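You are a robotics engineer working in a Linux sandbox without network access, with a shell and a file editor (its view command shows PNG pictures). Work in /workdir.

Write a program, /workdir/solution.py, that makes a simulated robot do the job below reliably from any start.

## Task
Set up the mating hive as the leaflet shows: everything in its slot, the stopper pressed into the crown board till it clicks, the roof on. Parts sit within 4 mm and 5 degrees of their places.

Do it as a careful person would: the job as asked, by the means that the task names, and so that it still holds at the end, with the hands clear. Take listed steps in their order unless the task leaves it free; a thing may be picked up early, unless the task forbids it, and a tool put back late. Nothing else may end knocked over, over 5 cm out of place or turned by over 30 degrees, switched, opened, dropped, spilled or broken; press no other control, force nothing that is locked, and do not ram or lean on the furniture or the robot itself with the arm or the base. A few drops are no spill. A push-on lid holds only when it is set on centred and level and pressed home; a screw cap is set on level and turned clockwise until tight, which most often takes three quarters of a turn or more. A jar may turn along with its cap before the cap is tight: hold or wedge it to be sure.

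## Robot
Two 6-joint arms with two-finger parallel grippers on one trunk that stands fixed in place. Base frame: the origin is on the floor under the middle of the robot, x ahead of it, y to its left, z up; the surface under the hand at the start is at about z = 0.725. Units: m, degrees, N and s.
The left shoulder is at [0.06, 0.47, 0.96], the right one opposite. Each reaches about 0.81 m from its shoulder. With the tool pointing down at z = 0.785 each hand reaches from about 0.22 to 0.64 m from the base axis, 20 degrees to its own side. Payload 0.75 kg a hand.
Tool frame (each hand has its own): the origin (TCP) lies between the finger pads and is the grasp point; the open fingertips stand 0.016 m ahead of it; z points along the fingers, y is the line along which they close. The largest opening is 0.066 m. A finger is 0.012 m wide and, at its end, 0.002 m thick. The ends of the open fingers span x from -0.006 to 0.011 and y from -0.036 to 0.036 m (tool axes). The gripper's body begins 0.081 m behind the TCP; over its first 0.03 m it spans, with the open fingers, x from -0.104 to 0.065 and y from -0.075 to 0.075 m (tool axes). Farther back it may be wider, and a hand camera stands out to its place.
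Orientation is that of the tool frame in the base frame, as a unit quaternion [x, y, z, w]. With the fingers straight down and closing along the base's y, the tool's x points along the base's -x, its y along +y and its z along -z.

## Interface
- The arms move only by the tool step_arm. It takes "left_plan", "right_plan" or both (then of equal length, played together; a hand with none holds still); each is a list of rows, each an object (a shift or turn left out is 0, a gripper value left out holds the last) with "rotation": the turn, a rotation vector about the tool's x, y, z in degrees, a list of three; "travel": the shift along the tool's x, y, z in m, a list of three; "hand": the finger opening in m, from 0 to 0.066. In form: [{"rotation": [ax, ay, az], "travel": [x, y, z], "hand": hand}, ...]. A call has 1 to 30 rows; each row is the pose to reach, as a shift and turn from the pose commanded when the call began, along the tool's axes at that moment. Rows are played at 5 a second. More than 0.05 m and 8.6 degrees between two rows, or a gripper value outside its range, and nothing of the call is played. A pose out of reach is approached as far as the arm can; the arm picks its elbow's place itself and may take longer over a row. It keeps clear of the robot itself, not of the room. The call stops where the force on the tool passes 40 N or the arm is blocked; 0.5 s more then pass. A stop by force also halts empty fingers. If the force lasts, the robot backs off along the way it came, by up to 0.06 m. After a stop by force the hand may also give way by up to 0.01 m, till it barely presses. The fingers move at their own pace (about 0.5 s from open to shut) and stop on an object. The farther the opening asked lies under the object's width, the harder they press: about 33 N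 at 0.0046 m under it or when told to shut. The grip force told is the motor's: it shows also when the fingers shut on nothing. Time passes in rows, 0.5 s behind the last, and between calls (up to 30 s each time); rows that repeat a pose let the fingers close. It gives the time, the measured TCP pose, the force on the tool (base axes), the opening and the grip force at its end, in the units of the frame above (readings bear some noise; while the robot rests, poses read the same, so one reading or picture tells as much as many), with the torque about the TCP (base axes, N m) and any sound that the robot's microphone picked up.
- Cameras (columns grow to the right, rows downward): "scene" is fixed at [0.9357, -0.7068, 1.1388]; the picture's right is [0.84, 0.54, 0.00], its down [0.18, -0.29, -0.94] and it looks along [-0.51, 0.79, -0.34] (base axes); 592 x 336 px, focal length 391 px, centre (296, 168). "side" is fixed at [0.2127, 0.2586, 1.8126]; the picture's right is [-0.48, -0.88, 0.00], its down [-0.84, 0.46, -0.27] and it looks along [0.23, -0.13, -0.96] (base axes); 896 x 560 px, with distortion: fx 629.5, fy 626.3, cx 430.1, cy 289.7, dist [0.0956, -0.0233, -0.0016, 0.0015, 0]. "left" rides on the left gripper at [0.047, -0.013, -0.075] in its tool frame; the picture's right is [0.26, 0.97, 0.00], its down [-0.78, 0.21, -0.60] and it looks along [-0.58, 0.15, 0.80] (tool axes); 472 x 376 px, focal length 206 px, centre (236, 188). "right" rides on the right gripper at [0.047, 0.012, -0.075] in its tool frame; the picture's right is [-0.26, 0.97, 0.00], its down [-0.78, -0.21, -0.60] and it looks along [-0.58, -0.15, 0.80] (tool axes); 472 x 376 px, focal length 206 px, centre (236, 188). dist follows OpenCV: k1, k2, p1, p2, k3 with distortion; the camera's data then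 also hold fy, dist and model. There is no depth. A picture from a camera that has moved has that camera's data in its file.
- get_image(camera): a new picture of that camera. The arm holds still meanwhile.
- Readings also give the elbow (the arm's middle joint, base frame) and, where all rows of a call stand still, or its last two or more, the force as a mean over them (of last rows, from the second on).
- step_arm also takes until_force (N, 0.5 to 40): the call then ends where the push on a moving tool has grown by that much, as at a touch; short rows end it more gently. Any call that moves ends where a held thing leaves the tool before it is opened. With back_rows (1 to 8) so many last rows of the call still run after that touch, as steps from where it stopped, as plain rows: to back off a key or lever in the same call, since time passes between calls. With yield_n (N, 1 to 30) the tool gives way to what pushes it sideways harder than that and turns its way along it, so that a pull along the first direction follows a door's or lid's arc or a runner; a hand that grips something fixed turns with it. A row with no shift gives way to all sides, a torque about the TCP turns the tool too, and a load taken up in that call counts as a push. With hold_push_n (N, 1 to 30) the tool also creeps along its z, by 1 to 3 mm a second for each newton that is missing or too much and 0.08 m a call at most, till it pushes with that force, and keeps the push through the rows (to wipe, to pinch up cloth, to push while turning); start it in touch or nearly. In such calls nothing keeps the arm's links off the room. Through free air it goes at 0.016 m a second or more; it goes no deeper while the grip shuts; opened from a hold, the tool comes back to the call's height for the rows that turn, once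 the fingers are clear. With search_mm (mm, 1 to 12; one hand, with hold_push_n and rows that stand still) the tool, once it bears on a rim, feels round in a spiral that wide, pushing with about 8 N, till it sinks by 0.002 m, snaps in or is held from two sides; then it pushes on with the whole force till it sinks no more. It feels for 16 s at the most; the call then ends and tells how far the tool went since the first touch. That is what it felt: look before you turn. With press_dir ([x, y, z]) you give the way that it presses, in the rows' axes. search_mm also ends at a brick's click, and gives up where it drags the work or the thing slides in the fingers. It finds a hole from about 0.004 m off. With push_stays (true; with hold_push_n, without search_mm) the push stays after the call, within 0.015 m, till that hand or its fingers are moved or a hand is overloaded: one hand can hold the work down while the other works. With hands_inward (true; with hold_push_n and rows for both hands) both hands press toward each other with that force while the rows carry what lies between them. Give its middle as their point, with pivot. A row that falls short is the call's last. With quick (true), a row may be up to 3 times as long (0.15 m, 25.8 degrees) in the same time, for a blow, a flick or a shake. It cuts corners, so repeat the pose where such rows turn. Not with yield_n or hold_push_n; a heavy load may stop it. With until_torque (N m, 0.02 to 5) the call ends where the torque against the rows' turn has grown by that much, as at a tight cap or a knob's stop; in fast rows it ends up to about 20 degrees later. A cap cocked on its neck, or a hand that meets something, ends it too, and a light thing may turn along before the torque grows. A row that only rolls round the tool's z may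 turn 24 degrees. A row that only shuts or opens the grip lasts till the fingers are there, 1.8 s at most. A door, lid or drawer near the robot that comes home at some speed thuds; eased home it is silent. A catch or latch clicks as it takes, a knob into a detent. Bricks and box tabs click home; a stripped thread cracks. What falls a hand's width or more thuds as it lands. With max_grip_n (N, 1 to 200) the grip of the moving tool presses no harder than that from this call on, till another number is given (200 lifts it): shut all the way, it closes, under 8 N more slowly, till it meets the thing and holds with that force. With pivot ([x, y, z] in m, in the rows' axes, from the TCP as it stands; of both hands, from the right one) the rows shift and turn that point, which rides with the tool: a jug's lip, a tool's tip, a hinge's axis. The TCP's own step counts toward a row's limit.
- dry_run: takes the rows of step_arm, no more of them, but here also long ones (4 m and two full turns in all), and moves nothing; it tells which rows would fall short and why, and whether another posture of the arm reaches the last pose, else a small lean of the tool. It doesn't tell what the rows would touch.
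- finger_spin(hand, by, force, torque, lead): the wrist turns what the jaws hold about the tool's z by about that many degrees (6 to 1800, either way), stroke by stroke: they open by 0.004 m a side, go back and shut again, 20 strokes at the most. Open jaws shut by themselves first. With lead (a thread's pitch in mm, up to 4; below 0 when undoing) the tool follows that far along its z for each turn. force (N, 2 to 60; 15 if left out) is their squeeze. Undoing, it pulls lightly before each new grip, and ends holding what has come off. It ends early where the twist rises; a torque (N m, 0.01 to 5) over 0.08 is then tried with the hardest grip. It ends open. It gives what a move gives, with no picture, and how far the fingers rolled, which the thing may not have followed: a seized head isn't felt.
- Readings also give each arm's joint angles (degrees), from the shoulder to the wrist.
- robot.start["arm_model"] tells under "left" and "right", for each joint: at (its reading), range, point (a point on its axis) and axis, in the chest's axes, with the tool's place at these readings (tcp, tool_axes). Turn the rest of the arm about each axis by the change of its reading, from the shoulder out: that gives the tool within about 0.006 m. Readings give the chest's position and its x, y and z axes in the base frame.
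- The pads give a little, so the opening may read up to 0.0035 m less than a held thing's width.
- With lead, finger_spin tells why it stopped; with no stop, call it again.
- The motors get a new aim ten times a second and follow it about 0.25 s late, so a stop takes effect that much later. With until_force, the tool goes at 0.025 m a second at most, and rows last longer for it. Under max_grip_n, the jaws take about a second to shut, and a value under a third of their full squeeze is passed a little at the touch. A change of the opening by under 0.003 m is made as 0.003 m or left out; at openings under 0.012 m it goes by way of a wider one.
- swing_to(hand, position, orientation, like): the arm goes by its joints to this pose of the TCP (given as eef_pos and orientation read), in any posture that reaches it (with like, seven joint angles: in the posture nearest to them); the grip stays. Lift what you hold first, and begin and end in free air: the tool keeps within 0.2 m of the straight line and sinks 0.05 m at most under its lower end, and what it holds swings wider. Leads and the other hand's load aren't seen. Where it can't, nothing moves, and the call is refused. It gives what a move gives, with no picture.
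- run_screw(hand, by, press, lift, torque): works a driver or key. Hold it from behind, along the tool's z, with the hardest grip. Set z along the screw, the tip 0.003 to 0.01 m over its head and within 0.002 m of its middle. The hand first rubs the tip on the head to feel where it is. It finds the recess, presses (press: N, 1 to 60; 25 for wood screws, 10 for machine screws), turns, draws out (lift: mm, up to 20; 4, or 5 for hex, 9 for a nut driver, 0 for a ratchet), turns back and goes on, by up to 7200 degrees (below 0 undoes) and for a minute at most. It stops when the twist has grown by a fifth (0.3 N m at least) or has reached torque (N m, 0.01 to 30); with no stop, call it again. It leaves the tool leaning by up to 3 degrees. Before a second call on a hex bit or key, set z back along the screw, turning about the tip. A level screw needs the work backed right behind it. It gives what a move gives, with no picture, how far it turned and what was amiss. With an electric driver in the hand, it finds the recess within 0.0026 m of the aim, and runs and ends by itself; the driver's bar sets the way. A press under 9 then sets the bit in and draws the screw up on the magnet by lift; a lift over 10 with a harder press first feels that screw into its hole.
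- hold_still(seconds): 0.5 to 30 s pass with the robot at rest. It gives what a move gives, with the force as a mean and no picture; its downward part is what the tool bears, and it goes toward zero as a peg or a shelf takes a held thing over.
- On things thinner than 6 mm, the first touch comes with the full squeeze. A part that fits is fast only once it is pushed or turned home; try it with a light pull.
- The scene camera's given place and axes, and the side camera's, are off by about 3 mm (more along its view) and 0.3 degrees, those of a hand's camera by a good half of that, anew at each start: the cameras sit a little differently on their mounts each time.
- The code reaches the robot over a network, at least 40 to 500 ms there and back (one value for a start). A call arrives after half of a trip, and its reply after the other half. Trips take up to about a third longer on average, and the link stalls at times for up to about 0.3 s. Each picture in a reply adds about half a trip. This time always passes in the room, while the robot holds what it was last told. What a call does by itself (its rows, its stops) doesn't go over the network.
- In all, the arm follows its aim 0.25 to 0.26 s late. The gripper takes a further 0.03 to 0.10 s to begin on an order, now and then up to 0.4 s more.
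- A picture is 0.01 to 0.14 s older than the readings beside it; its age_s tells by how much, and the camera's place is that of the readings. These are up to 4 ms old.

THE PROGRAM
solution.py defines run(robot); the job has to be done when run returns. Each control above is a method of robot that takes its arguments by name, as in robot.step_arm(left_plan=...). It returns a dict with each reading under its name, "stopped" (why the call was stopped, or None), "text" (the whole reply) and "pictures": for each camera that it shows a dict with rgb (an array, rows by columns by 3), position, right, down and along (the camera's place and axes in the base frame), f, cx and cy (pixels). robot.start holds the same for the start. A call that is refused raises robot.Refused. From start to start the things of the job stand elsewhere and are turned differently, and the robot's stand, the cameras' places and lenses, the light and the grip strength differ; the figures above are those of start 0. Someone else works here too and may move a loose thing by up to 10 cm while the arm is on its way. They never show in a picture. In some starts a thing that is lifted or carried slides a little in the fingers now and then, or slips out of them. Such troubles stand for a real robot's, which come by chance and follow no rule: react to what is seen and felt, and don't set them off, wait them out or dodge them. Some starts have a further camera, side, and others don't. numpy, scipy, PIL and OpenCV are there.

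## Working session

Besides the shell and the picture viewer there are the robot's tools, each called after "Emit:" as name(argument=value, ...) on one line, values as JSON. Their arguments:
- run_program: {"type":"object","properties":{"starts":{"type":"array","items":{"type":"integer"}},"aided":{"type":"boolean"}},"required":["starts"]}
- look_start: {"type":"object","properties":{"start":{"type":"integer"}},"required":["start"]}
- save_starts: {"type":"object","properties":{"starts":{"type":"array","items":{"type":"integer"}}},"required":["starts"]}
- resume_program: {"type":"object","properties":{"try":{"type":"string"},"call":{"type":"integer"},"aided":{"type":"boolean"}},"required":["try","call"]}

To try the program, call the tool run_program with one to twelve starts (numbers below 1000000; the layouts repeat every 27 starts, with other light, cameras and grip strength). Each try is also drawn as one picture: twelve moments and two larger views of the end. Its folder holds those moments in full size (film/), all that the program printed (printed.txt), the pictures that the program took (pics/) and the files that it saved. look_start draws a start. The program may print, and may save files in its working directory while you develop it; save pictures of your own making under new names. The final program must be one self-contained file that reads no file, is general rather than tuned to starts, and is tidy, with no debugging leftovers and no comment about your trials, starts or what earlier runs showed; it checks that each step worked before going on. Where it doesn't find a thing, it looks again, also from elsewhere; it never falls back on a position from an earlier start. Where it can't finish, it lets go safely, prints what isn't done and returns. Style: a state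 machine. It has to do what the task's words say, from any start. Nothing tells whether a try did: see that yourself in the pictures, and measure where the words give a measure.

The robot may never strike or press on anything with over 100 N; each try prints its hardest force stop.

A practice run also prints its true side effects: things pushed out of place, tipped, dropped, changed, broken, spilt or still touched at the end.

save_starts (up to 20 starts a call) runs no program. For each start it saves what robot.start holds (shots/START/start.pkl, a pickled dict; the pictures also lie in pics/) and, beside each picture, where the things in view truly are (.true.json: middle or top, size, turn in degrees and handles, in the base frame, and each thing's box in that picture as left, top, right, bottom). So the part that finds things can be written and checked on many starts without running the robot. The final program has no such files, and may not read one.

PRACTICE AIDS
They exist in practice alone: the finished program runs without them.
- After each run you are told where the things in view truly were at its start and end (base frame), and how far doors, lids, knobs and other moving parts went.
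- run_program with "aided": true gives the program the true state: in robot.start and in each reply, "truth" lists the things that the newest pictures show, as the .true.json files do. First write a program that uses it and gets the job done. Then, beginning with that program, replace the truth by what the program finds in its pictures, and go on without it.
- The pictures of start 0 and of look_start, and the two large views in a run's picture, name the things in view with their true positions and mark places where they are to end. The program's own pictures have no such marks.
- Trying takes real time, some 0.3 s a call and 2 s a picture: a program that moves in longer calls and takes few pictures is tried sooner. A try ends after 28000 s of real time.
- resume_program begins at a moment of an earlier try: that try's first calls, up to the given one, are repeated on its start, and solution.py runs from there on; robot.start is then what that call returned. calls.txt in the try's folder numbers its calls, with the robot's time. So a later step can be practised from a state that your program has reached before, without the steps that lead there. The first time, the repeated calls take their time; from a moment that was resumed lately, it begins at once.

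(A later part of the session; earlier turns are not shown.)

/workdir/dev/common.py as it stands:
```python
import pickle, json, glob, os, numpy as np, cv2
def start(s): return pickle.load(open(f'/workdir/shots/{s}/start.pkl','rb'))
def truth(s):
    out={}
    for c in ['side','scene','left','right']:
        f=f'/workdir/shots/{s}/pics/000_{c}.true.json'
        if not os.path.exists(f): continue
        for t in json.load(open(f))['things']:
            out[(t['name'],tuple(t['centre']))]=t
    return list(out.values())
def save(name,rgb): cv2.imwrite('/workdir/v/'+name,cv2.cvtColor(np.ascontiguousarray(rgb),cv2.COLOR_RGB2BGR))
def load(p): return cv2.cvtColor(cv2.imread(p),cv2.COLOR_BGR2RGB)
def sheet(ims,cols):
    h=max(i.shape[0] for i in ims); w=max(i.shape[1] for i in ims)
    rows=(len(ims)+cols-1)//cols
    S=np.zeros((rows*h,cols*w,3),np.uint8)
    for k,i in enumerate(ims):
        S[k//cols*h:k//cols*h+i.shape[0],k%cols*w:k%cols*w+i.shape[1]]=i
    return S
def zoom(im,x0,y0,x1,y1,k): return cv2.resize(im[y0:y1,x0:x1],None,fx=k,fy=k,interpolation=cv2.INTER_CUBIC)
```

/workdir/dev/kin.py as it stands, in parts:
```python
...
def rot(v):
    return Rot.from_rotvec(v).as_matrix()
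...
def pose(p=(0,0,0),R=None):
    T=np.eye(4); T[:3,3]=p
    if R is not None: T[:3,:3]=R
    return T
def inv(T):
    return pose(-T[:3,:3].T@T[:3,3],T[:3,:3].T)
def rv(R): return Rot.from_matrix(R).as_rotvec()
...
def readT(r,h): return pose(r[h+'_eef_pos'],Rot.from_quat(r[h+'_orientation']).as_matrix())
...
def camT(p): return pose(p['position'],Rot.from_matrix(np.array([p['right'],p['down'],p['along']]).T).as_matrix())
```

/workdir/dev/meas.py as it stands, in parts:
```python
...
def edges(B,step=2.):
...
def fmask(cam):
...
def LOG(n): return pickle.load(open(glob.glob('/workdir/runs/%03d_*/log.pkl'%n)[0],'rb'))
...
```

View /workdir/v/a.png

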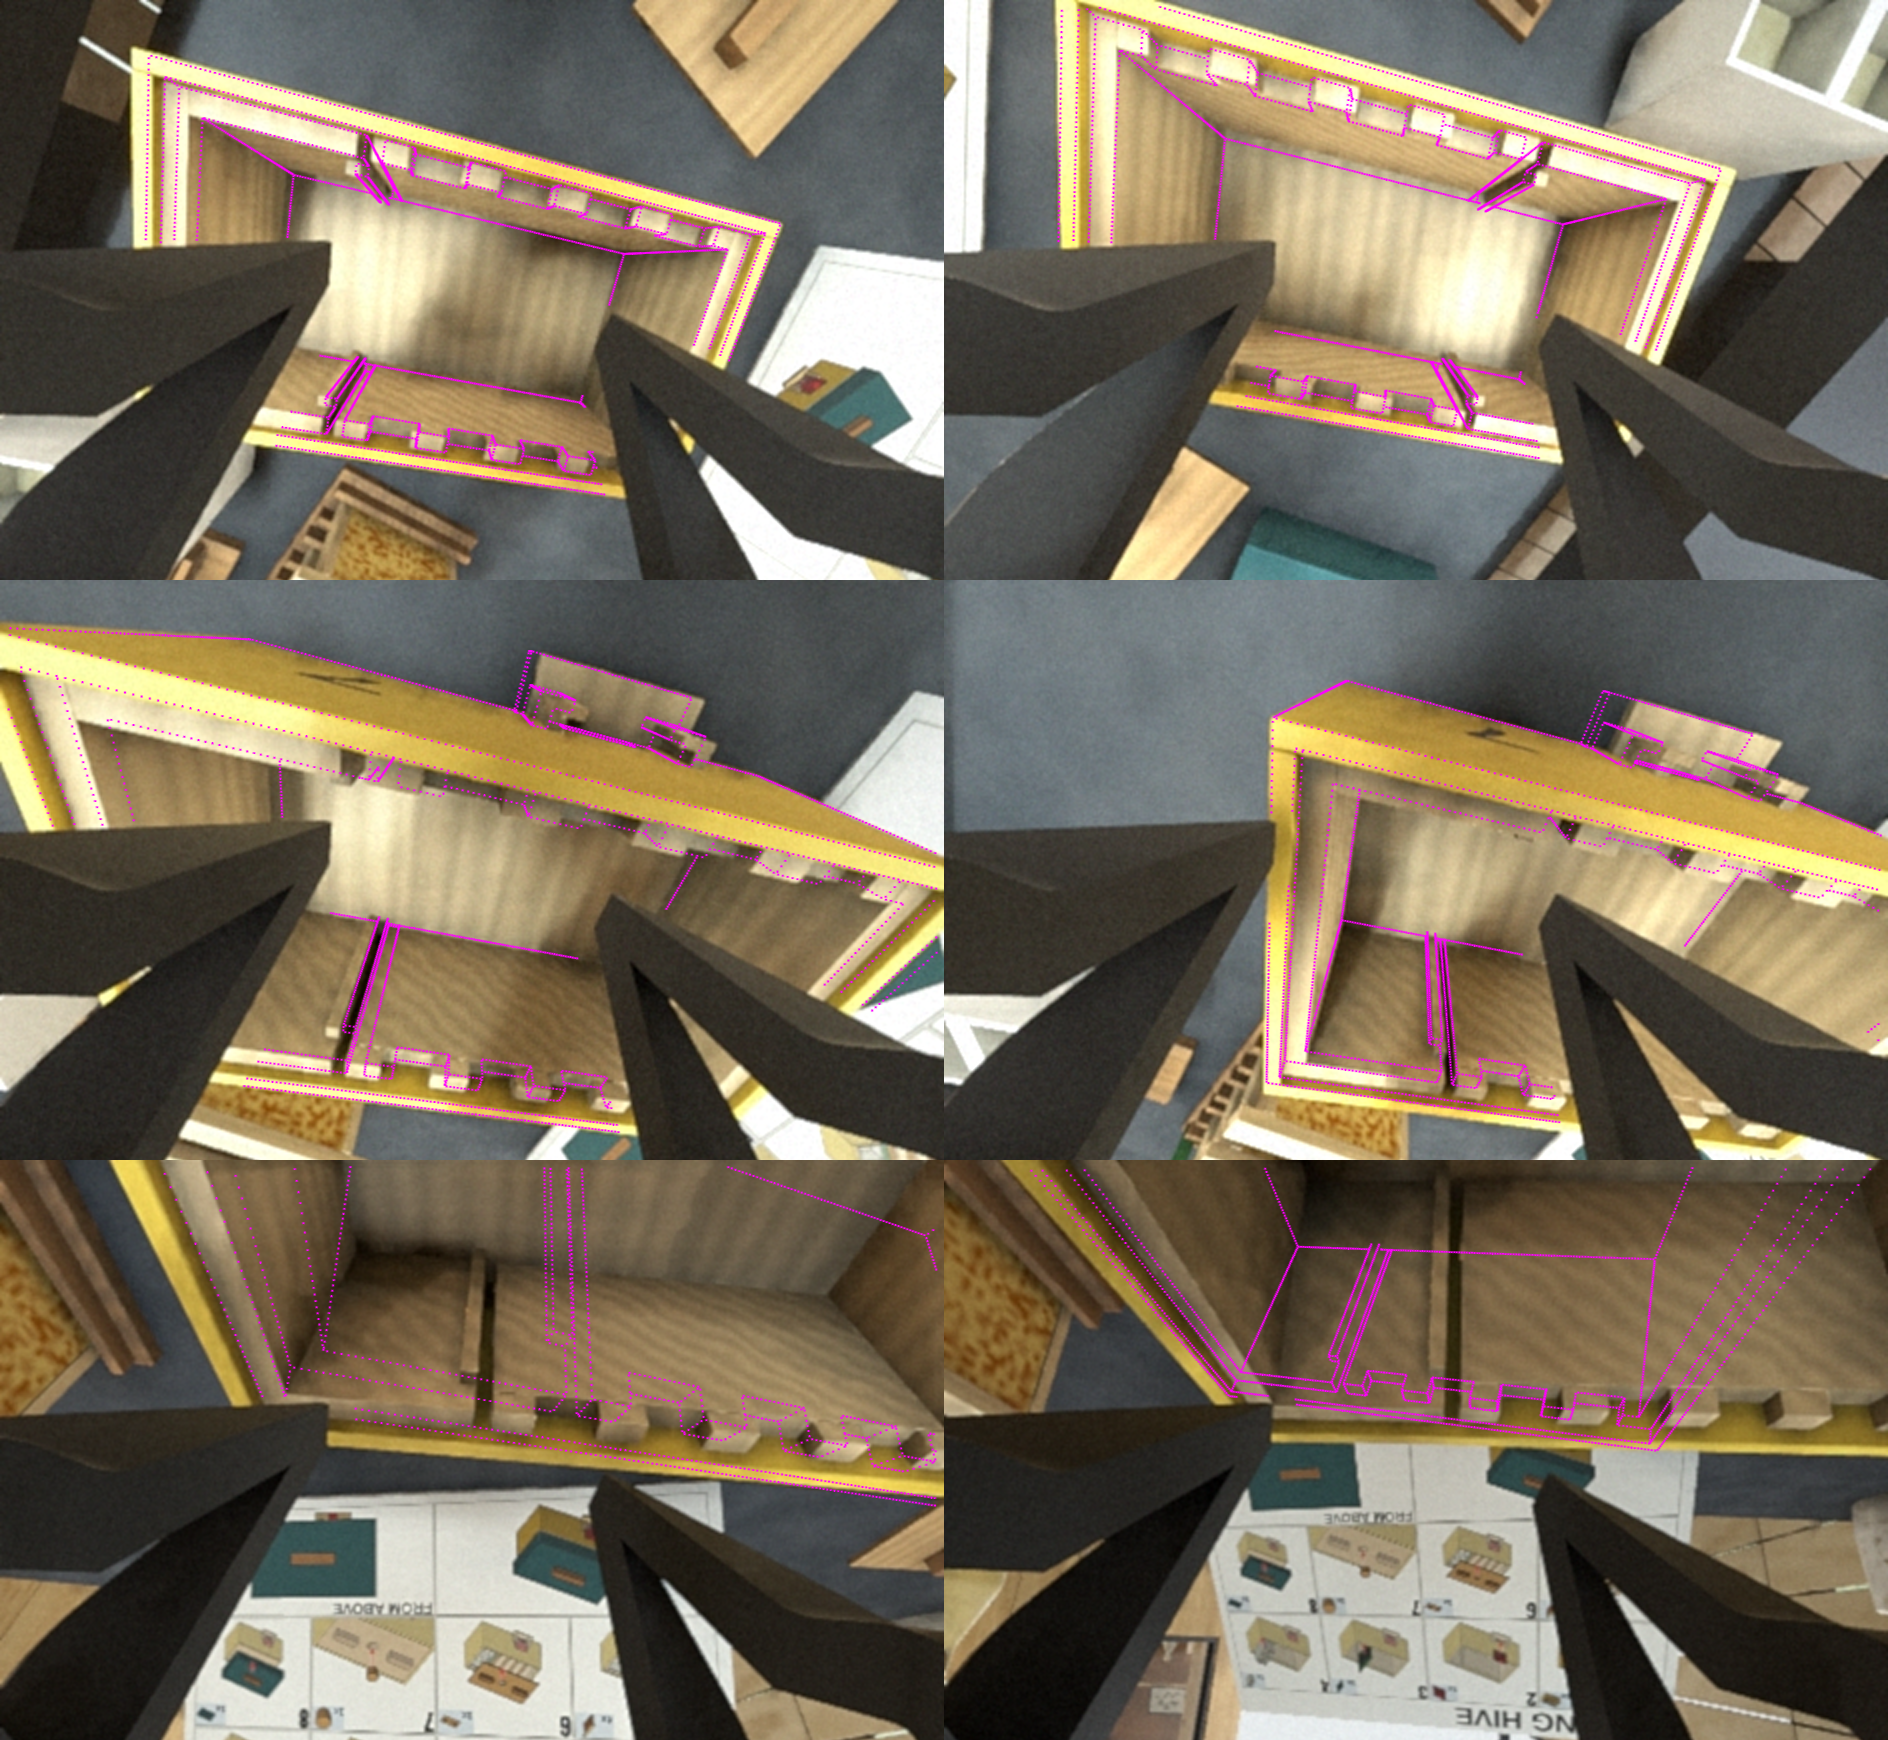

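```bash
cd /workdir/dev; cat > vis.py <<'E'
from kin import *
import cv2
# colour of each material seen on top faces and on side faces
COLOURS = {
    "table": ((85, 89, 97), (85, 89, 97)),
    "yellow": ((218, 198, 88), (145, 118, 30)),
    "pine": ((190, 172, 140), (135, 104, 68)),
    "ply": ((200, 165, 120), (120, 85, 50)),
    "beech": ((190, 148, 108), (110, 72, 42)),
    "walnut": ((150, 112, 85), (95, 62, 42)),
    "cream": ((240, 225, 185), (175, 145, 100)),
    "comb": ((170, 115, 45), (150, 100, 40)),
    "cork": ((215, 175, 125), (130, 90, 55)),
    "white": ((232, 232, 230), (160, 155, 145)),
    "fondant": ((150, 150, 128), (150, 150, 128)),
    "green": ((95, 175, 115), (45, 100, 50)),
    "red": ((190, 62, 62), (125, 36, 34)),
    "teal": ((75, 138, 150), (24, 60, 58)),
    "dark": ((48, 44, 42), (45, 40, 35)),
    "hole": ((75, 72, 72), (75, 72, 72)),
}
MAT = {name: i for i, name in enumerate(COLOURS)}

def features(rgb):
    c = np.log(np.asarray(rgb, np.float32) + 12)
    r, g, b = c[..., 0], c[..., 1], c[..., 2]
    return np.stack([(r + g) * 0.3, (r - g) * 1.2, b - (r + g) / 2], -1)

LOOK = features(np.array(list(COLOURS.values())))

def unit(v):
    v = np.asarray(v, float)
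    return v / (np.linalg.norm(v, axis=-1, keepdims=True) + 1e-12)

def apply(T, P):
    return np.asarray(P) @ T[:3, :3].T + T[:3, 3]

class Shape:
    """A solid of boxes (x0, x1, y0, y1, z0, z1, material) and upright cones
    (r0, r1, z0, z1, material), given in mm, with points along its edges."""
    def __init__(self, boxes, cones=(), step=2.5):
        b = np.array([x[:6] for x in boxes], float).reshape(-1, 3, 2) / 1000
        self.lo, self.hi = b.min(2), b.max(2)
        self.mat = np.array([MAT[x[6]] for x in boxes], int)
        self.cones = [(*np.array(c[:4]) / 1000, MAT[c[4]]) for c in cones]
        points, ways, self.ids = [], [], []
        axes = np.eye(3)
        for k,(lo, hi) in enumerate(zip(self.lo, self.hi)):
            for a in range(3):
                n = int((hi[a] - lo[a]) * 1000 / step + .5)
                u, v = axes[(a + 1) % 3], axes[(a + 2) % 3]
                for corner in (0 * u, u, v, u + v):
                    f = corner + np.outer((np.arange(n) + .5) / max(n, 1), axes[a])
                    p = lo + (hi - lo) * f
                    q = np.sort([self.filling(p + 2e-5 * w) for w in (u + v, u - v, v - u, -u - v)], 0)
                    count = (q > 0).sum(0)
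                    keep = (count % 2 == 1) | ((count == 2) & (q[2] != q[3]))
                    points.append(p[keep])
                    ways.append(np.tile(axes[a], (keep.sum(), 1)))
                    self.ids.append(np.c_[np.full(keep.sum(),k),f[keep]])
        for r0, r1, z0, z1, _ in self.cones:
            a = np.arange(36) * math.pi / 18
            for r, z in ((r0, z0), (r1, z1)):
                points.append(np.c_[r * np.cos(a), r * np.sin(a), np.full(36, z)])
                ways.append(np.c_[-np.sin(a), np.cos(a), np.zeros(36)])
                self.ids.append(np.c_[np.full(36,-1),np.zeros((36,3))])
        points, ways = np.vstack(points), np.vstack(ways)
        _, first = np.unique(points.round(4), axis=0, return_index=True)
        first.sort()
        self.points, self.ways = points[first], ways[first]
        self.ids=np.vstack(self.ids)[first]
        self.low, self.high = self.points.min(0), self.points.max(0)

    def filling(self, p):
        inside = np.all((p[:, None] > self.lo) & (p[:, None] < self.hi), 2)
        return (inside * self.mat).max(1, initial=0)

    def cast(self, o, d):
        """Distance, material and normal where the unit rays d from o first hit."""
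        t, mat, normal = np.full(len(d), np.inf), np.zeros(len(d), int), np.zeros((len(d), 3))
        r = 1 / np.where(np.abs(d) < 1e-9, 1e-9, d)
        a, b = (self.low - 1e-3 - o) * r, (self.high + 1e-3 - o) * r
        near = np.flatnonzero(np.maximum(np.minimum(a, b).max(1), 0) < np.maximum(a, b).min(1))
        if len(self.lo) and len(near):
            rn = r[near].astype(np.float32)
            ends = [((self.lo[:, k] - o[k]).astype(np.float32) * rn[:, k, None], (self.hi[:, k] - o[k]).astype(np.float32) * rn[:, k, None]) for k in range(3)]
            enter = [np.minimum(*e) for e in ends]
            first = np.maximum(np.maximum(enter[0], enter[1]), enter[2])
            last = np.minimum(np.minimum(np.maximum(*ends[0]), np.maximum(*ends[1])), np.maximum(*ends[2]))
            first = np.where((first < last) & (first > 0), first, np.inf)
            k, rows = first.argmin(1), np.arange(len(near))
            axis = np.argmax([e[rows, k] for e in enter], 0)
            t[near], mat[near] = first[rows, k], self.mat[k]
            normal[near, axis] = -np.sign(d[near, axis])
        for r0, r1, z0, z1, m in self.cones:
            k = (r1 - r0) / (z1 - z0)
            ro = r0 + k * (o[2] - z0)
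            A = d[:, 0] ** 2 + d[:, 1] ** 2 - (k * d[:, 2]) ** 2
            B = d[:, :2] @ o[:2] - ro * k * d[:, 2]
            root = B * B - A * (o[:2] @ o[:2] - ro * ro)
            wall = (-B - np.sqrt(np.maximum(root, 0))) / np.where(np.abs(A) < 1e-9, 1e-9, A)
            p = o + d * wall[:, None]
            hits = [(wall, (root > 0) & (p[:, 2] > z0) & (p[:, 2] < z1), unit(p * [1, 1, 0]))]
            for rad, z, s in ((r0, z0, -1), (r1, z1, 1)):
                cap = (z - o[2]) * r[:, 2]
                hits.append((cap, np.linalg.norm(o[:2] + d[:, :2] * cap[:, None], axis=1) < rad, np.tile([0, 0, s], (len(d), 1))))
            for dist, ok, n in hits:
                ok = ok & (dist > 0) & (dist < t)
                t[ok], mat[ok], normal[ok] = dist[ok], m, n[ok]
        return t, mat, normal

class Node:
    """A frame in the scene graph: a thing, a hand or a camera."""
    def __init__(self, name, T, shape=None, parent=None):
        self.name, self.T, self.shape, self.parent = name, T, shape, parent
    @property
    def world(self):
        return self.T if self.parent is None else self.parent.world @ self.T
    def put(self, world):
        self.T = world if self.parent is None else inv(self.parent.world) @ world
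    def attach(self, parent):
        world = self.world
        self.parent = parent
        self.put(world)
    def rides_on(self, other):
        return self is other or (self.parent is not None and self.parent.rides_on(other))

class Picture:
    def __init__(self, data, camera, hidden=None):
        self.rgb, self.camera = data["rgb"], camera
        self.f = np.array([data["f"], data.get("fy", data["f"])])
        self.c = np.array([data["cx"], data["cy"]]) - 0.5
        self.dist = data.get("dist")
        self.size = np.array(self.rgb.shape[1::-1])
        self.soft = cv2.GaussianBlur(self.rgb.astype(np.float32), (0, 0), 0.6)
        self.feat = features(self.soft)
        self.hidden = np.zeros(self.rgb.shape[:2], bool) if hidden is None else hidden

    def project(self, P):
        Q = apply(inv(self.camera.world), P)
        u = Q[..., :2] / np.maximum(Q[..., 2:], 1e-3)
        if self.dist is not None:
            k1, k2, p1, p2 = self.dist[:4]
            x, y = u[..., 0], u[..., 1]
            r2 = np.minimum(x * x + y * y, 2)
            g = 1 + k1 * r2 + k2 * r2 * r2
            u = np.stack([x * g + 2 * p1 * x * y + p2 * (r2 + 2 * x * x), y * g + p1 * (r2 + 2 * y * y) + 2 * p2 * x * y], -1)
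        return u * self.f + self.c

    def shows(self, uv, border=2):
        ok = np.all((uv >= border) & (uv <= self.size - 1 - border), -1)
        at = np.clip(np.rint(uv), 0, self.size - 1).astype(int)
        return ok & ~self.hidden[at[..., 1], at[..., 0]]

    @staticmethod
    def sample(image, uv):
        uv = uv.astype(np.float32)
        return cv2.remap(image, uv[..., 0], uv[..., 1], cv2.INTER_LINEAR, borderMode=cv2.BORDER_REPLICATE)

def cast(things, o, d):
    t, mat, normal = np.full(len(d), np.inf), np.zeros(len(d), int), np.tile([0., 0, 1], (len(d), 1))
    for thing in things:
        T = thing.world
        tt, m, n = thing.shape.cast((o - T[:3, 3]) @ T[:3, :3], d @ T[:3, :3])
        nearer = tt < t
        t[nearer], mat[nearer], normal[nearer] = tt[nearer], m[nearer], n[nearer] @ T[:3, :3].T
    return t, mat, normal

def colour_fit(seen, expected):
    """1 where the hue and saturation seen agree with those expected, falling to 0."""
    c, e = seen[..., 1:], expected[..., 1:]
    s = np.clip((c * e).sum(-1) / ((e * e).sum(-1) + 1e-6), 0.55, 1.35)
    off = ((c - s[..., None] * e) ** 2).sum(-1)
    return 1 / (1 + (off / (0.02 + 0.03 * (e * e).sum(-1))) ** 2)

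class Outline:
    """The visible edge points of one thing in one picture, with the look of both sides."""
    def __init__(self, pic, thing, scene, most=500):
        self.pic, self.thing = pic, thing
        T, C = thing.world, pic.camera.world
        P, W = apply(T, thing.shape.points), thing.shape.ways @ T[:3, :3].T
        uv = pic.project(P)
        i = np.flatnonzero(pic.shows(uv) & ((P - C[:3, 3]) @ C[:3, 2] > 0.02))
        ray = P[i] - C[:3, 3]
        far = np.linalg.norm(ray, axis=1)
        ray = unit(ray)
        seen = cast(scene, C[:3, 3], ray)[0] > far - 4e-4
        i, ray, far = i[seen], ray[seen], far[seen]
        across = unit(np.cross(ray, W[i]))
        along = pic.project(P[i] + W[i] * 1e-3) - uv[i]
        n = unit(along[:, ::-1] * [-1, 1])
        across *= np.sign(((pic.project(P[i] + across * 1e-3) - uv[i]) * n).sum(1))[:, None]
        sides = []
        for s in (1, -1):
            t, mat, normal = cast(scene, C[:3, 3], unit(ray + across * s * 1.2 / pic.f[0]))
            up = np.clip(normal[:, 2:], 0, 1)
            sides.append((LOOK[mat, 0] * up + LOOK[mat, 1] * (1 - up), mat, normal, t))
        (a, ma, na, ta), (b, mb, nb, tb) = sides
        step = np.linalg.norm(a - b, axis=1)
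        turned = (np.abs((na * nb).sum(1)) < 0.5) | (np.abs(np.minimum(ta, 9) - np.minimum(tb, 9)) > 0.015)
        length = np.minimum(np.linalg.norm(along, axis=1) * 2.5, 3) / 3
        weight = np.where(step > 0.12, np.minimum(step / 0.5, 1), 0.25 * turned) * length
        k = np.flatnonzero(weight > 0.04)
        stride = max(1, len(k) / most)
        k = k[(np.arange(int(len(k) / stride)) * stride).astype(int)]
        self.index, self.points, self.ways = i[k], thing.shape.points[i[k]], thing.shape.ways[i[k]]
        self.n, self.weight = n[k], weight[k] * stride
        self.a, self.b = a[k], b[k]
        self.known = np.c_[ma[k] > 0, mb[k] > 0]
        self.signed = step[k] > 0.12

    def profile(self, reach, pitch=1.0):
        """How well each place along each point's normal looks like that edge."""
        self.world = apply(self.thing.world, self.points)
        self.uv = self.pic.project(self.world)
        gap = int(round(1 / pitch))
        count = int(math.ceil(reach / pitch))
        t = np.arange(-count - 2 * gap, count + 2 * gap + 1) * pitch
        at = self.uv[:, None] + t[:, None] * self.n[:, None]
        F = Picture.sample(self.pic.feat, at)
        I = Picture.sample(self.pic.soft, at)
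        cut = lambda X, k: X[:, (2 + k) * gap:X.shape[1] - (2 - k) * gap]
        D = cut(F, 1) - cut(F, -1)
        size = np.linalg.norm(D, axis=-1)
        agree = (D * unit(self.a - self.b)[:, None]).sum(-1) / (size + 1e-6)
        agree = np.where(self.signed[:, None], np.clip(agree, 0, 1), 0.8)
        score = agree * size * size / (size * size + 0.006)
        for k, look, known in ((2, self.a, self.known[:, 0]), (-2, self.b, self.known[:, 1])):
            floor = np.where(known, 0.15, 0.5)[:, None]
            score *= floor + (1 - floor) * colour_fit(cut(F, k), look[:, None])
        slope = np.linalg.norm(cut(I, 1) - cut(I, -1), axis=-1)
        peak = np.zeros(slope.shape, bool)
        peak[:, 1:-1] = (slope[:, 1:-1] >= slope[:, :-2]) & (slope[:, 1:-1] > slope[:, 2:])
        shift = np.zeros_like(slope)
        bend = slope[:, :-2] - 2 * slope[:, 1:-1] + slope[:, 2:]
        shift[:, 1:-1] = np.clip(0.5 * (slope[:, :-2] - slope[:, 2:]) / np.minimum(bend, -1e-6), -.5, .5)
        shown = self.pic.shows(at, 1)
        return score * peak * cut(shown, 2) * cut(shown, -2), cut(t[None], 0) + shift * pitch

    def jacobian(self, free):
        """Pixels along the normals for one standard deviation of each free coordinate."""
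        grad = np.stack([((self.pic.project(self.world + e * 1e-4) - self.uv) * self.n).sum(1) for e in np.eye(3)], 1) * 1e4
        J = []
        for node, spread in free.items():
            sign = self.thing.rides_on(node) - self.pic.camera.rides_on(node)
            T = node.world
            J.append(sign * np.c_[grad @ T[:3, :3], np.cross(self.world - T[:3, 3], grad) @ T[:3, :3]] @ spread)
        return np.hstack(J)

def spread(x, y, z, rx, ry, rz):
    """Standard deviations of a pose in its own axes, from mm and degrees."""
    return np.diag([x / 1000, y / 1000, z / 1000, *np.radians([rx, ry, rz])])

class Fit:
    """Moves the free nodes so that the things' edges fall on those in the pictures."""
    TRUST = 0.25

    def __init__(self, pics, things, scene, free, tries=3):
        self.pics, self.things, self.scene, self.free = pics, things, scene, free
        self.start = {node: node.T.copy() for node in free}
        self.rng = np.random.default_rng(0)
        self.z = np.zeros(6 * len(free))
        self.cov = np.eye(len(self.z))
        self.draw()
        best = None
        for z in self.guesses(tries):
            self.set(z)
            self.draw()
            self.refine((4, 2.5, 1.5))
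            self.draw()
            self.refine((1.5, 1.0))
            merit = self.merit()
            if best is None or merit > best[0]:
                best = merit, self.z
        self.set(best[1])
        self.draw()
        self.refine((1.2, 0.9, 0.8))
        self.merit()

    def set(self, z):
        self.z = z
        for k, (node, s) in enumerate(self.free.items()):
            x = s @ z[6 * k:6 * k + 6]
            node.T = self.start[node] @ pose(x[:3], rot(x[3:]))

    def draw(self, most=400):
        lines = [Outline(p, t, self.scene, most) for p in self.pics for t in self.things]
        self.lines = [o for o in lines if len(o.points)]

    def gather(self, reach, pitch=1.0):
        score, at = (np.vstack(x) for x in zip(*(o.profile(reach, pitch) for o in self.lines)))
        J = np.vstack([o.jacobian(self.free) for o in self.lines])
        return score, at, J, np.concatenate([o.weight for o in self.lines])

    def guesses(self, tries, draws=500):
        if not self.lines or not tries:
            return [self.z]
        J = self.gather(1)[2]
        wander = np.linalg.norm(J, axis=1)
        reach = int(np.clip(2.5 * np.percentile(wander, 80) + 2, 4, 60))
        score, at, J, w = self.gather(reach)
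        odds = (score ** 2 * w[:, None] * np.exp(-0.5 * (at / (1.5 * wander[:, None] + 1)) ** 2)).ravel()
        if odds.sum() <= 0:
            return [self.z]
        Z = [self.z[None]]
        for k in (2, 3, 4, 6):
            pick = self.rng.choice(len(odds), (draws, k), p=odds / odds.sum())
            A = J[pick // score.shape[1]]
            gain = np.linalg.solve(A @ A.transpose(0, 2, 1) + np.eye(k) * 0.7, at.ravel()[pick][..., None])
            Z.append((A * gain).sum(1))
        Z = np.vstack(Z)
        some = self.rng.permutation(len(w))[:250]
        J, score, at, w = J[some], score[some], at[some], w[some] * len(w) / len(some)
        rows = np.arange(len(w))
        for width, keep in ((2.5, 60), (1.8, 60), (1.2, 60)):
            kernel = np.exp(-0.5 * ((np.arange(score.shape[1])[:, None] - np.arange(score.shape[1])) / width) ** 2)
            near = score[:, None, :] * kernel.astype(np.float32)
            table, source = near.max(2), near.argmax(2)
            where = np.clip(np.rint(Z @ J.T) + reach, 0, 2 * reach).astype(int)
            value = table[rows, where] * w
            order = np.argsort(0.5 * (Z * Z).sum(1) - self.TRUST * value.sum(1))[:keep]
            goal = at[rows, source[rows, where[order]]]
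            WJ = value[order][:, :, None] * J * self.TRUST / width
            Z = np.linalg.solve(WJ.transpose(0, 2, 1) @ J + np.eye(J.shape[1]), (WJ * goal[:, :, None]).sum(1)[..., None])[..., 0]
        out = []
        for z in Z:
            if all(np.sqrt(np.average((J @ (z - y)) ** 2, weights=w)) > 2.5 for y in out):
                out.append(z)
        return out[:tries]

    def matches(self, width):
        score, at, J, w = self.gather(2.5 * width + 1, 0.5 if width < 2 else 1.0)
        near = score * np.exp(-0.5 * (at / width) ** 2)
        rows, k = np.arange(len(w)), near.argmax(1)
        return near[rows, k], at[rows, k], J, w

    def refine(self, widths):
        for width in widths if self.lines else ():
            value, goal, J, w = self.matches(width)
            WJ = J * (value * w * self.TRUST / (0.5 * width) ** 2)[:, None]
            self.cov = np.linalg.inv(WJ.T @ J + np.eye(len(self.z)))
            self.set(self.z + self.cov @ (WJ.T @ goal - self.z))

    def merit(self):
        """Sets amount (edge length that matches) and share (of what should be seen) per thing."""
        self.amount = {t: 0.0 for t in self.things}
        total = dict(self.amount)
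        if self.lines:
            value, _, _, w = self.matches(1.0)
            for o, v in zip(self.lines, np.split(value, np.cumsum([len(o.points) for o in self.lines]))):
                self.amount[o.thing] += v @ o.weight
                total[o.thing] += o.weight.sum()
        self.share = {t: self.amount[t] / (total[t] + 1) for t in self.things}
        return self.TRUST * (sum(self.amount.values()) - 0.25 * sum(total.values())) - 0.5 * self.z @ self.z
E
cat > meas2.py <<'E'
from common import *; from vis import *; from ex import thing, CAM
from meas import fmask, LOG
np.set_printoptions(precision=2,suppress=True,linewidth=200)
def mk(l):
    c=l['cam']
    if c in CAM:
        hand=Node('hand',readT(l['read'],c)); cam=Node('cam',CAM[c].copy(),parent=hand)
        hand.T=camT(l['pic'])@inv(inv(hand.T)@camT(l['pic']))
        p=Picture(l['pic'],cam,fmask(c)>0); p.node=hand
    else:
        cam=Node('cam',camT(l['pic'])); p=Picture(l['pic'],cam); p.node=cam
    p.l=l; p.T0=p.node.T.copy(); return p
def overlay(p,things,scene=None,k=2,crop=None,col=(255,0,255)):
    im=cv2.resize(p.rgb,None,fx=k,fy=k,interpolation=cv2.INTER_CUBIC)
    for t in things:
        o=Outline(p,t,scene or things,5000); uv=p.project(apply(t.world,o.points))
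        for q in ((uv+.5)*k-.5): cv2.circle(im,(int(q[0]*8),int(q[1]*8)),5,col,-1,cv2.LINE_AA,3)
    if crop is not None: im=im[int(crop[1]*k):int(crop[3]*k),int(crop[0]*k):int(crop[2]*k)]
    return im
def mkshape(model,p,step=1.5):
    r=model(p); return Shape(*r,step=step) if isinstance(r,tuple) else Shape(r,step=step)
def bundle(model,p,free,views,widths=(2,1.5,1.5,1,1,.8,.8),sig=.5):
    """views: (pic,node)"""
    for width in widths:
        S=mkshape(model,p); n=len(free)
        def pts(q,ids):
            r=model(q); r=r[0] if isinstance(r,tuple) else r
            b=np.array([x[:6] for x in r],float).reshape(-1,3,2)/1000; lo,hi=b.min(2),b.max(2); k=ids[:,0].astype(int)
            return (lo[k]+(hi[k]-lo[k])*ids[:,1:])*(k>=0)[:,None]
        dP=[(pts({**p,k:p[k]+.001},S.ids)-pts(p,S.ids))/.001 for k in free]
        H=np.zeros((n+6*len(views),)*2); g=np.zeros(len(H)); sp=spread(10,10,10,3,3,3)
        for j,(pic,nd) in enumerate(views):
            nd.shape=S; o=Outline(pic,nd,[nd],5000)
            if not len(o.points): continue
            sc,at=o.profile(2.5*width+1,.5); near=sc*np.exp(-.5*(at/width)**2); k=near.argmax(1); r=np.arange(len(k)); v=near[r,k]*o.weight; goal=at[r,k]
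            J=np.c_[np.array([((pic.project(o.world+d[o.index]@nd.world[:3,:3].T*.1)-o.uv)*o.n).sum(1)*10 for d in dP]).T.reshape(len(k),n),o.jacobian({pic.node:sp})]
            ii=np.r_[np.arange(n),n+6*j+np.arange(6)]; H[np.ix_(ii,ii)]+=J.T@(J*v[:,None]); g[ii]+=J.T@(goal*v)
        H+=np.diag(np.r_[np.full(n,sig),np.ones(6*len(views))]); d=np.linalg.solve(H,g)
        for k,x in zip(free,d): p[k]+=x
        for j,(pic,nd) in enumerate(views):
            x=sp@d[n+6*j:n+6*j+6]; pic.node.T=pic.node.T@pose(x[:3],rot(x[3:]))
    sd=np.sqrt(np.diag(np.linalg.inv(H)))[:n]
    print(', '.join('%s=%.2f(%.2f)'%(k,p[k],s) for k,s in zip(free,sd)))
    return p
def hive(p):
    L,W,H,t,l,zl,zn,fl=[p[k] for k in 'L W H t l zl zn fl'.split()]
    a,b=L-t,W-t; B=[]; w='pine'
    for s in (1,-1):
        B+=[(-L,L,s*b,s*W,0,H,'yellow'),(s*a,s*L,-b,b,0,H,'yellow'),(s*p['a2'],s*a,-b,b,0,zl,w)]
        B+=[(-p['a2'],p['g0'],s*l,s*b,0,zn,w),(p['g1'],p['a2'],s*l,s*b,0,zl,w),(p['r0'],p['r1'],s*p['ry'],s*l,0,p['rz'],w)]
        e=[-p['a2']]+[p['n0']+k*p['dn']+u*p['nw']/2 for k in range(4) for u in (-1,1)]+[p['g0']]
        B+=[(e[2*k],e[2*k+1],s*l,s*b,zn,zl,w) for k in range(5)]
        c=p['pc']
        B+=[(c+s*p['pi'],c+s*p['po'],-W,-p['pg'],p['pz'],p['ph'],w),(c+s*p['pl'],c+s*p['po'],-p['pg'],-p['pf'],p['pz'],p['ph'],w)]
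    B+=[(-p['a2'],p['a2'],-l,l,0,fl,w),(c-p['pw'],c+p['pw'],-W,-p['pd'],p['p0'],p['pz'],w),(c-p['ew'],c+p['ew'],-W,-W-.1,p['e0'],p['e1'],'dark')]
    return B
HP=dict(L=119,W=66,H=118,t=5,l=53,zl=110,zn=100,fl=10,a2=106,g0=44,g1=51,r0=51,r1=56,ry=49,rz=96,n0=-86,dn=35,nw=22,pc=-36,pi=27,po=33,pg=73,pl=20,pf=77,pz=8,ph=40,pw=36,pd=88,p0=0,ew=16,e0=10,e1=20)
def hiveW(l): return thing(l['truth'],'mating hive')@pose([0,.011,0])
def err(p):
    D=inv(p.T0)@p.node.T; return np.r_[D[:3,3]*1000,np.degrees(rv(D[:3,:3]))]
E
python3 -c "
from meas2 import *
import time
A=[l for l in pickle.load(open('../runs/004_start8/log.pkl','rb')) if l['cam']=='left']
S=Shape(hive(HP)); ims=[]
for l in [A[1],A[2],A[4],A[6]]+LOG(5)[2:6:2]:
  p=mk(l); n=Node('hive',hiveW(l),S); t=time.time(); f=Fit([p],[n],[n],{p.node:spread(6,6,6,3,3,3)}); print(time.time()-t,f.amount[n],f.share[n],err(p)); ims.append(overlay(p,[n],crop=(0,0,472,290)))
save('a.png',sheet(ims,2))
"
```

```text
0.06967949867248535 458.11292479433575 0.5027732172682183 [-3.58 -1.91  2.27 -0.68 -0.62  1.14]
0.07521986961364746 469.60401282250695 0.5018988335895529 [ 1.92  2.58  2.95 -0.02  0.13  1.44]
0.06645083427429199 399.23850829903677 0.4070053405340124 [-4.94 -1.29  4.26 -0.83 -0.53  1.1 ]
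0.07015275955200195 308.71258675891147 0.3609086405119868 [-4.9  -2.11  4.23 -0.69 -0.64  1.23]
0.06013607978820801 253.6585716925836 0.42699274193200976 [-2.81 -5.57  1.23 -1.38 -2.7   6.7 ]
0.061644792556762695 216.70590950863078 0.33721945706411866 [ -2.99 -11.32  -2.56   0.26  -2.31   7.55]
```

View /workdir/v/a.png

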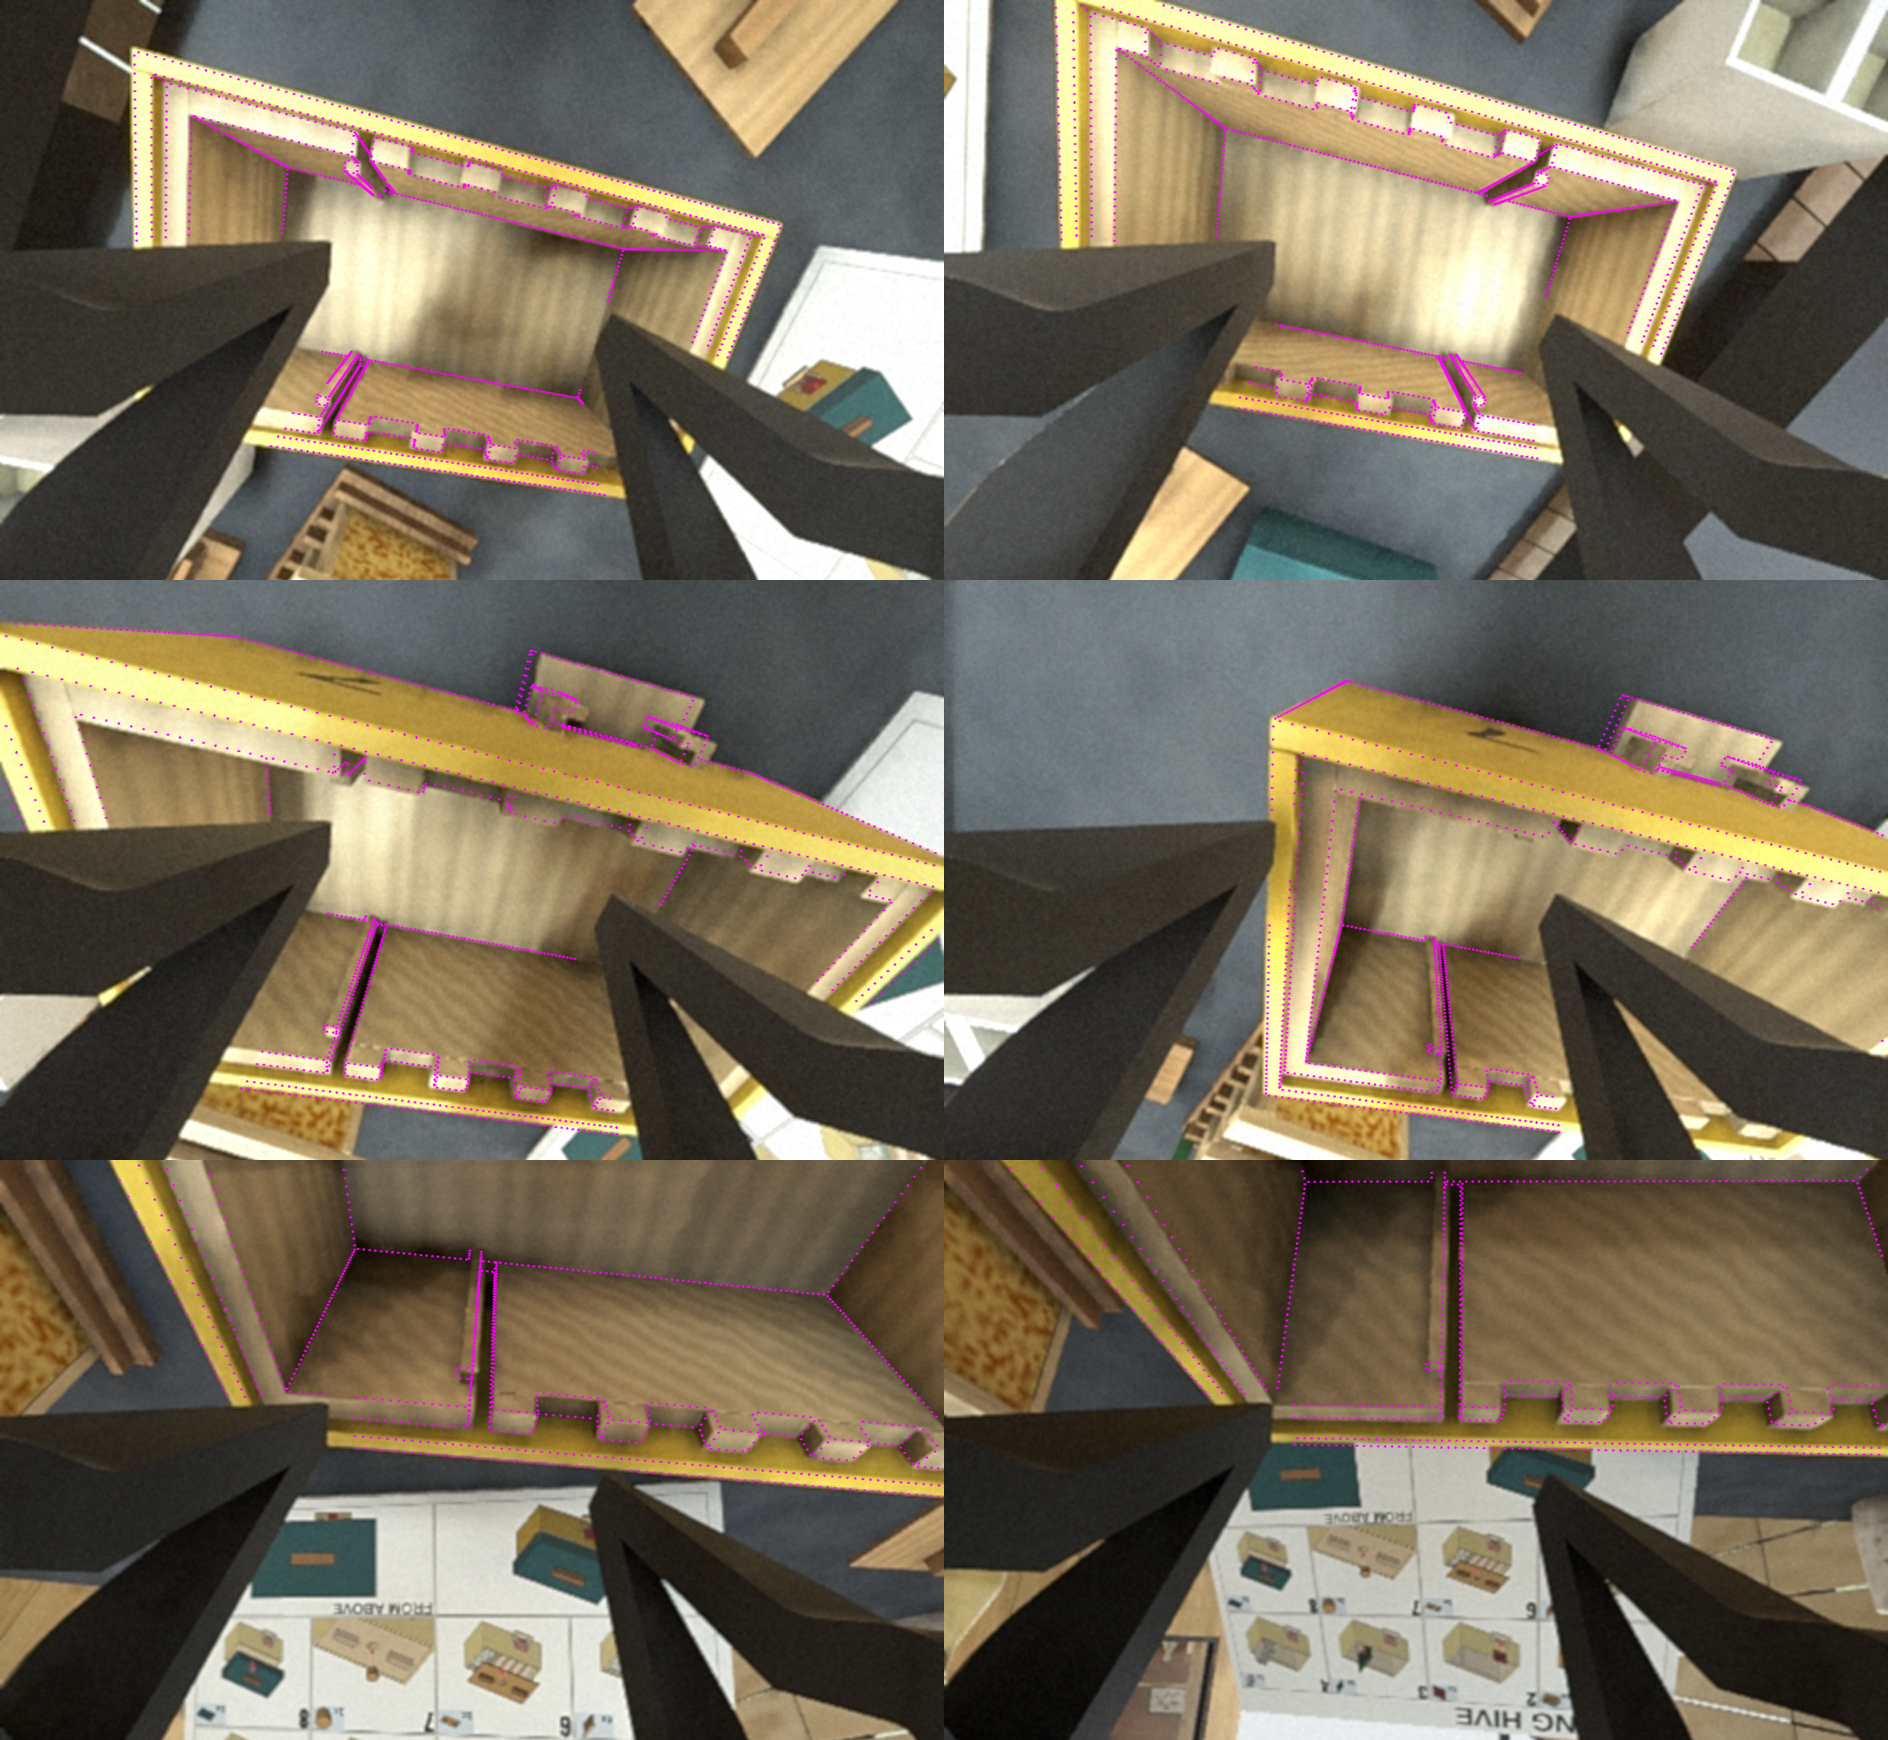

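```bash
cd /workdir/dev; cat > m1.py <<'E'
from meas2 import *
sz={}
for s in range(40):
    for t in truth(s): sz.setdefault(t['name'],set()).add(tuple(t['size']))
print(sz)
A=[l for l in pickle.load(open('../runs/004_start8/log.pkl','rb')) if l['cam']=='left']
HP.update(W=65.5,pw=33,po=32,pi=27,pl=20,pc=-36)
S=Shape(hive(HP)); V=[]
for l in A[:15]+LOG(5)[:9]+LOG(6)[:11]:
  p=mk(l); n=Node('hive',hiveW(l),S); f=Fit([p],[n],[n],{p.node:spread(5,5,5,2,2,4)},5); print(l['tag'],round(f.amount[n]),round(f.share[n],2),err(p))
  if f.amount[n]>100: V.append((p,n))
free=[k for k in HP if k not in('L','p0')]
bundle(hive,HP,free,V); bundle(hive,HP,free,V)
print([round(Fit([p],[n],[n],{p.node:spread(1,1,1,.5,.5,.5)},1).share[n],2) for p,n in V])
save('a.png',sheet([overlay(p,[n],k=3,crop=(0,0,330,200)) for p,n in V[-11:-3]],2))
E
python3 m1.py
```

```text
{'mating hive': {(0.238, 0.154, 0.118)}, 'fondant feeder': {(0.049, 0.102, 0.097)}, 'comb frame': {(0.018, 0.118, 0.088)}, 'queen excluder': {(0.004, 0.118, 0.098)}, 'entrance slide': {(0.05, 0.022, 0.056)}, 'crown board': {(0.224, 0.118, 0.023)}, 'hive roof': {(0.254, 0.148, 0.066)}, 'stopper': {(0.027, 0.027, 0.022)}, 'slide holder': {(0.065, 0.08, 0.032)}, 'frame holder': {(0.214, 0.12, 0.026)}, 'leaflet': {(0.42, 0.193, 0.265)}}
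top0 397 0.46 [-5.02  3.66  0.85 -0.84  0.64  1.16]
top90 448 0.49 [-4.35 -2.28  2.91 -0.92 -0.46  1.05]
top-90 473 0.51 [1.16 3.   3.49 0.22 0.36 1.46]
top180 461 0.53 [-0.15 -1.03  4.25  0.11 -0.55  1.4 ]
slots90_-0.07 405 0.41 [-5.54 -1.08  4.31 -0.72 -0.41  1.08]
slots-90_-0.07 131 0.34 [0.66 2.52 4.15 0.78 0.29 1.32]
slots90_0.00 306 0.36 [-5.57 -2.13  4.43 -0.86 -0.48  1.26]
slots-90_0.00 141 0.37 [-1.    5.52  7.17  1.36 -0.33  1.52]
slots90_0.07 221 0.46 [-5.88 -1.05  5.07 -0.37 -0.58  1.09]
slots-90_0.07 69 0.39 [1.3  3.52 3.89 0.62 0.13 1.46]
len0 176 0.34 [-5.19  3.67  4.9  -0.64  0.72  1.5 ]
frontlen0 104 0.52 [-1.01  5.39  3.73 -0.08 -0.2   1.91]
len180 391 0.5 [-0.11 -1.19  5.01  0.93 -0.54  1.28]
frontlen180 168 0.44 [-1.14 -3.6   4.19 -0.13 -0.58  1.11]
front 260 0.43 [-5.41 -0.49  2.45 -0.07 -0.07  1.18]
matinghive_-90_90_140 210 0.41 [-2.99  7.25  2.11 -1.52  1.6   5.41]
matinghive_-90_90_140 169 0.28 [-4.37  2.66  1.63 -3.86  1.67  3.94]
matinghive_-90_60_140 250 0.42 [-2.39 -5.66  1.2  -1.4  -2.87  6.7 ]
matinghive_-90_60_140 233 0.47 [-2.17 -4.46  0.54 -1.31 -2.78  7.5 ]
matinghive_-90_40_140 222 0.35 [ -2.84 -10.74  -2.96   0.5   -2.42   7.5 ]
matinghive_-90_40_140 200 0.39 [ -2.47 -12.27  -3.35   0.12  -2.14   7.79]
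matinghive_0_60_140 209 0.41 [ 2.16 -1.64 -0.36  2.95 -2.3   5.34]
matinghive_180_60_140 192 0.35 [-2.26  0.92  6.49 -3.1   2.36  5.88]
matinghive_180_60_140 199 0.34 [ 1.21  1.46  4.47 -2.55  2.81  6.26]
matinghive_-90_80_130 83 0.31 [-6.57  4.96  4.41  0.56  1.47  2.2 ]
matinghive_-90_65_130 95 0.33 [ 0.69 10.39  6.98  1.11  1.51  3.9 ]
matinghive_-90_50_130 59 0.32 [ 8.83  4.48  6.03 -0.3  -1.88  3.18]
matinghive_-90_35_150 123 0.31 [ 10.73 -10.44   3.92   1.67  -4.73   3.12]
matinghive_-130_45_130 81 0.43 [-8.6   3.61  2.51 -0.04 -2.22  1.12]
matinghive_-50_45_130 56 0.29 [ 5.98  5.1   6.88 -0.26 -0.67  2.75]
matinghive_-30_30_190 130 0.39 [10.89 -6.92 -2.32  1.74  2.41  3.37]
matinghive_-165_55_130 58 0.35 [-3.93  3.9  -3.22 -1.68 -1.91  2.88]
matinghive_-15_55_170 59 0.3 [-2.34  2.56  0.83 -2.04 -1.54  3.13]
matinghive_-165_70_100 64 0.52 [-2.87  6.49 -0.72 -0.5  -2.64  3.  ]
matinghive_-15_70_150 63 0.29 [-4.7   6.5   5.45  0.29 -0.23  3.03]
W=65.95(0.02), H=116.81(0.18), t=5.99(0.02), l=51.89(0.03), zl=110.96(0.18), zn=101.09(0.19), fl=11.53(0.20), a2=104.91(0.03), g0=43.24(0.06), g1=48.71(0.07), r0=48.62(0.07), r1=53.98(0.10), ry=47.14(0.07), rz=99.02(0.23), n0=-84.95(0.07), dn=34.99(0.03), nw=20.21(0.06), pc=-40.46(0.14), pi=25.84(0.21), po=32.23(0.11), pg=71.23(0.19), pl=19.13(0.13), pf=75.33(0.08), pz=10.36(0.17), ph=42.41(0.20), pw=35.91(0.12), pd=87.99(0.07), ew=15.83(0.46), e0=15.37(0.28), e1=21.02(0.57)
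W=65.95(0.02), H=117.17(0.18), t=5.98(0.02), l=51.89(0.03), zl=111.32(0.18), zn=101.45(0.19), fl=11.88(0.20), a2=104.91(0.03), g0=43.24(0.06), g1=48.71(0.07), r0=48.61(0.07), r1=53.97(0.10), ry=47.13(0.07), rz=99.39(0.23), n0=-84.94(0.07), dn=34.98(0.03), nw=20.20(0.06), pc=-40.17(0.14), pi=25.83(0.21), po=32.17(0.11), pg=71.27(0.18), pl=19.14(0.13), pf=75.33(0.08), pz=11.06(0.16), ph=43.23(0.19), pw=36.05(0.11), pd=88.03(0.07), ew=15.91(0.53), e0=15.91(0.32), e1=21.24(0.61)
[np.float64(0.55), np.float64(0.62), np.float64(0.64), np.float64(0.63), np.float64(0.59), np.float64(0.49), np.float64(0.55), np.float64(0.51), np.float64(0.62), np.float64(0.48), np.float64(0.53), np.float64(0.62), np.float64(0.58), np.float64(0.55), np.float64(0.52), np.float64(0.42), np.float64(0.56), np.float64(0.58), np.float64(0.6), np.float64(0.61), np.float64(0.55), np.float64(0.55), np.float64(0.49), np.float64(0.55), np.float64(0.46)]
```

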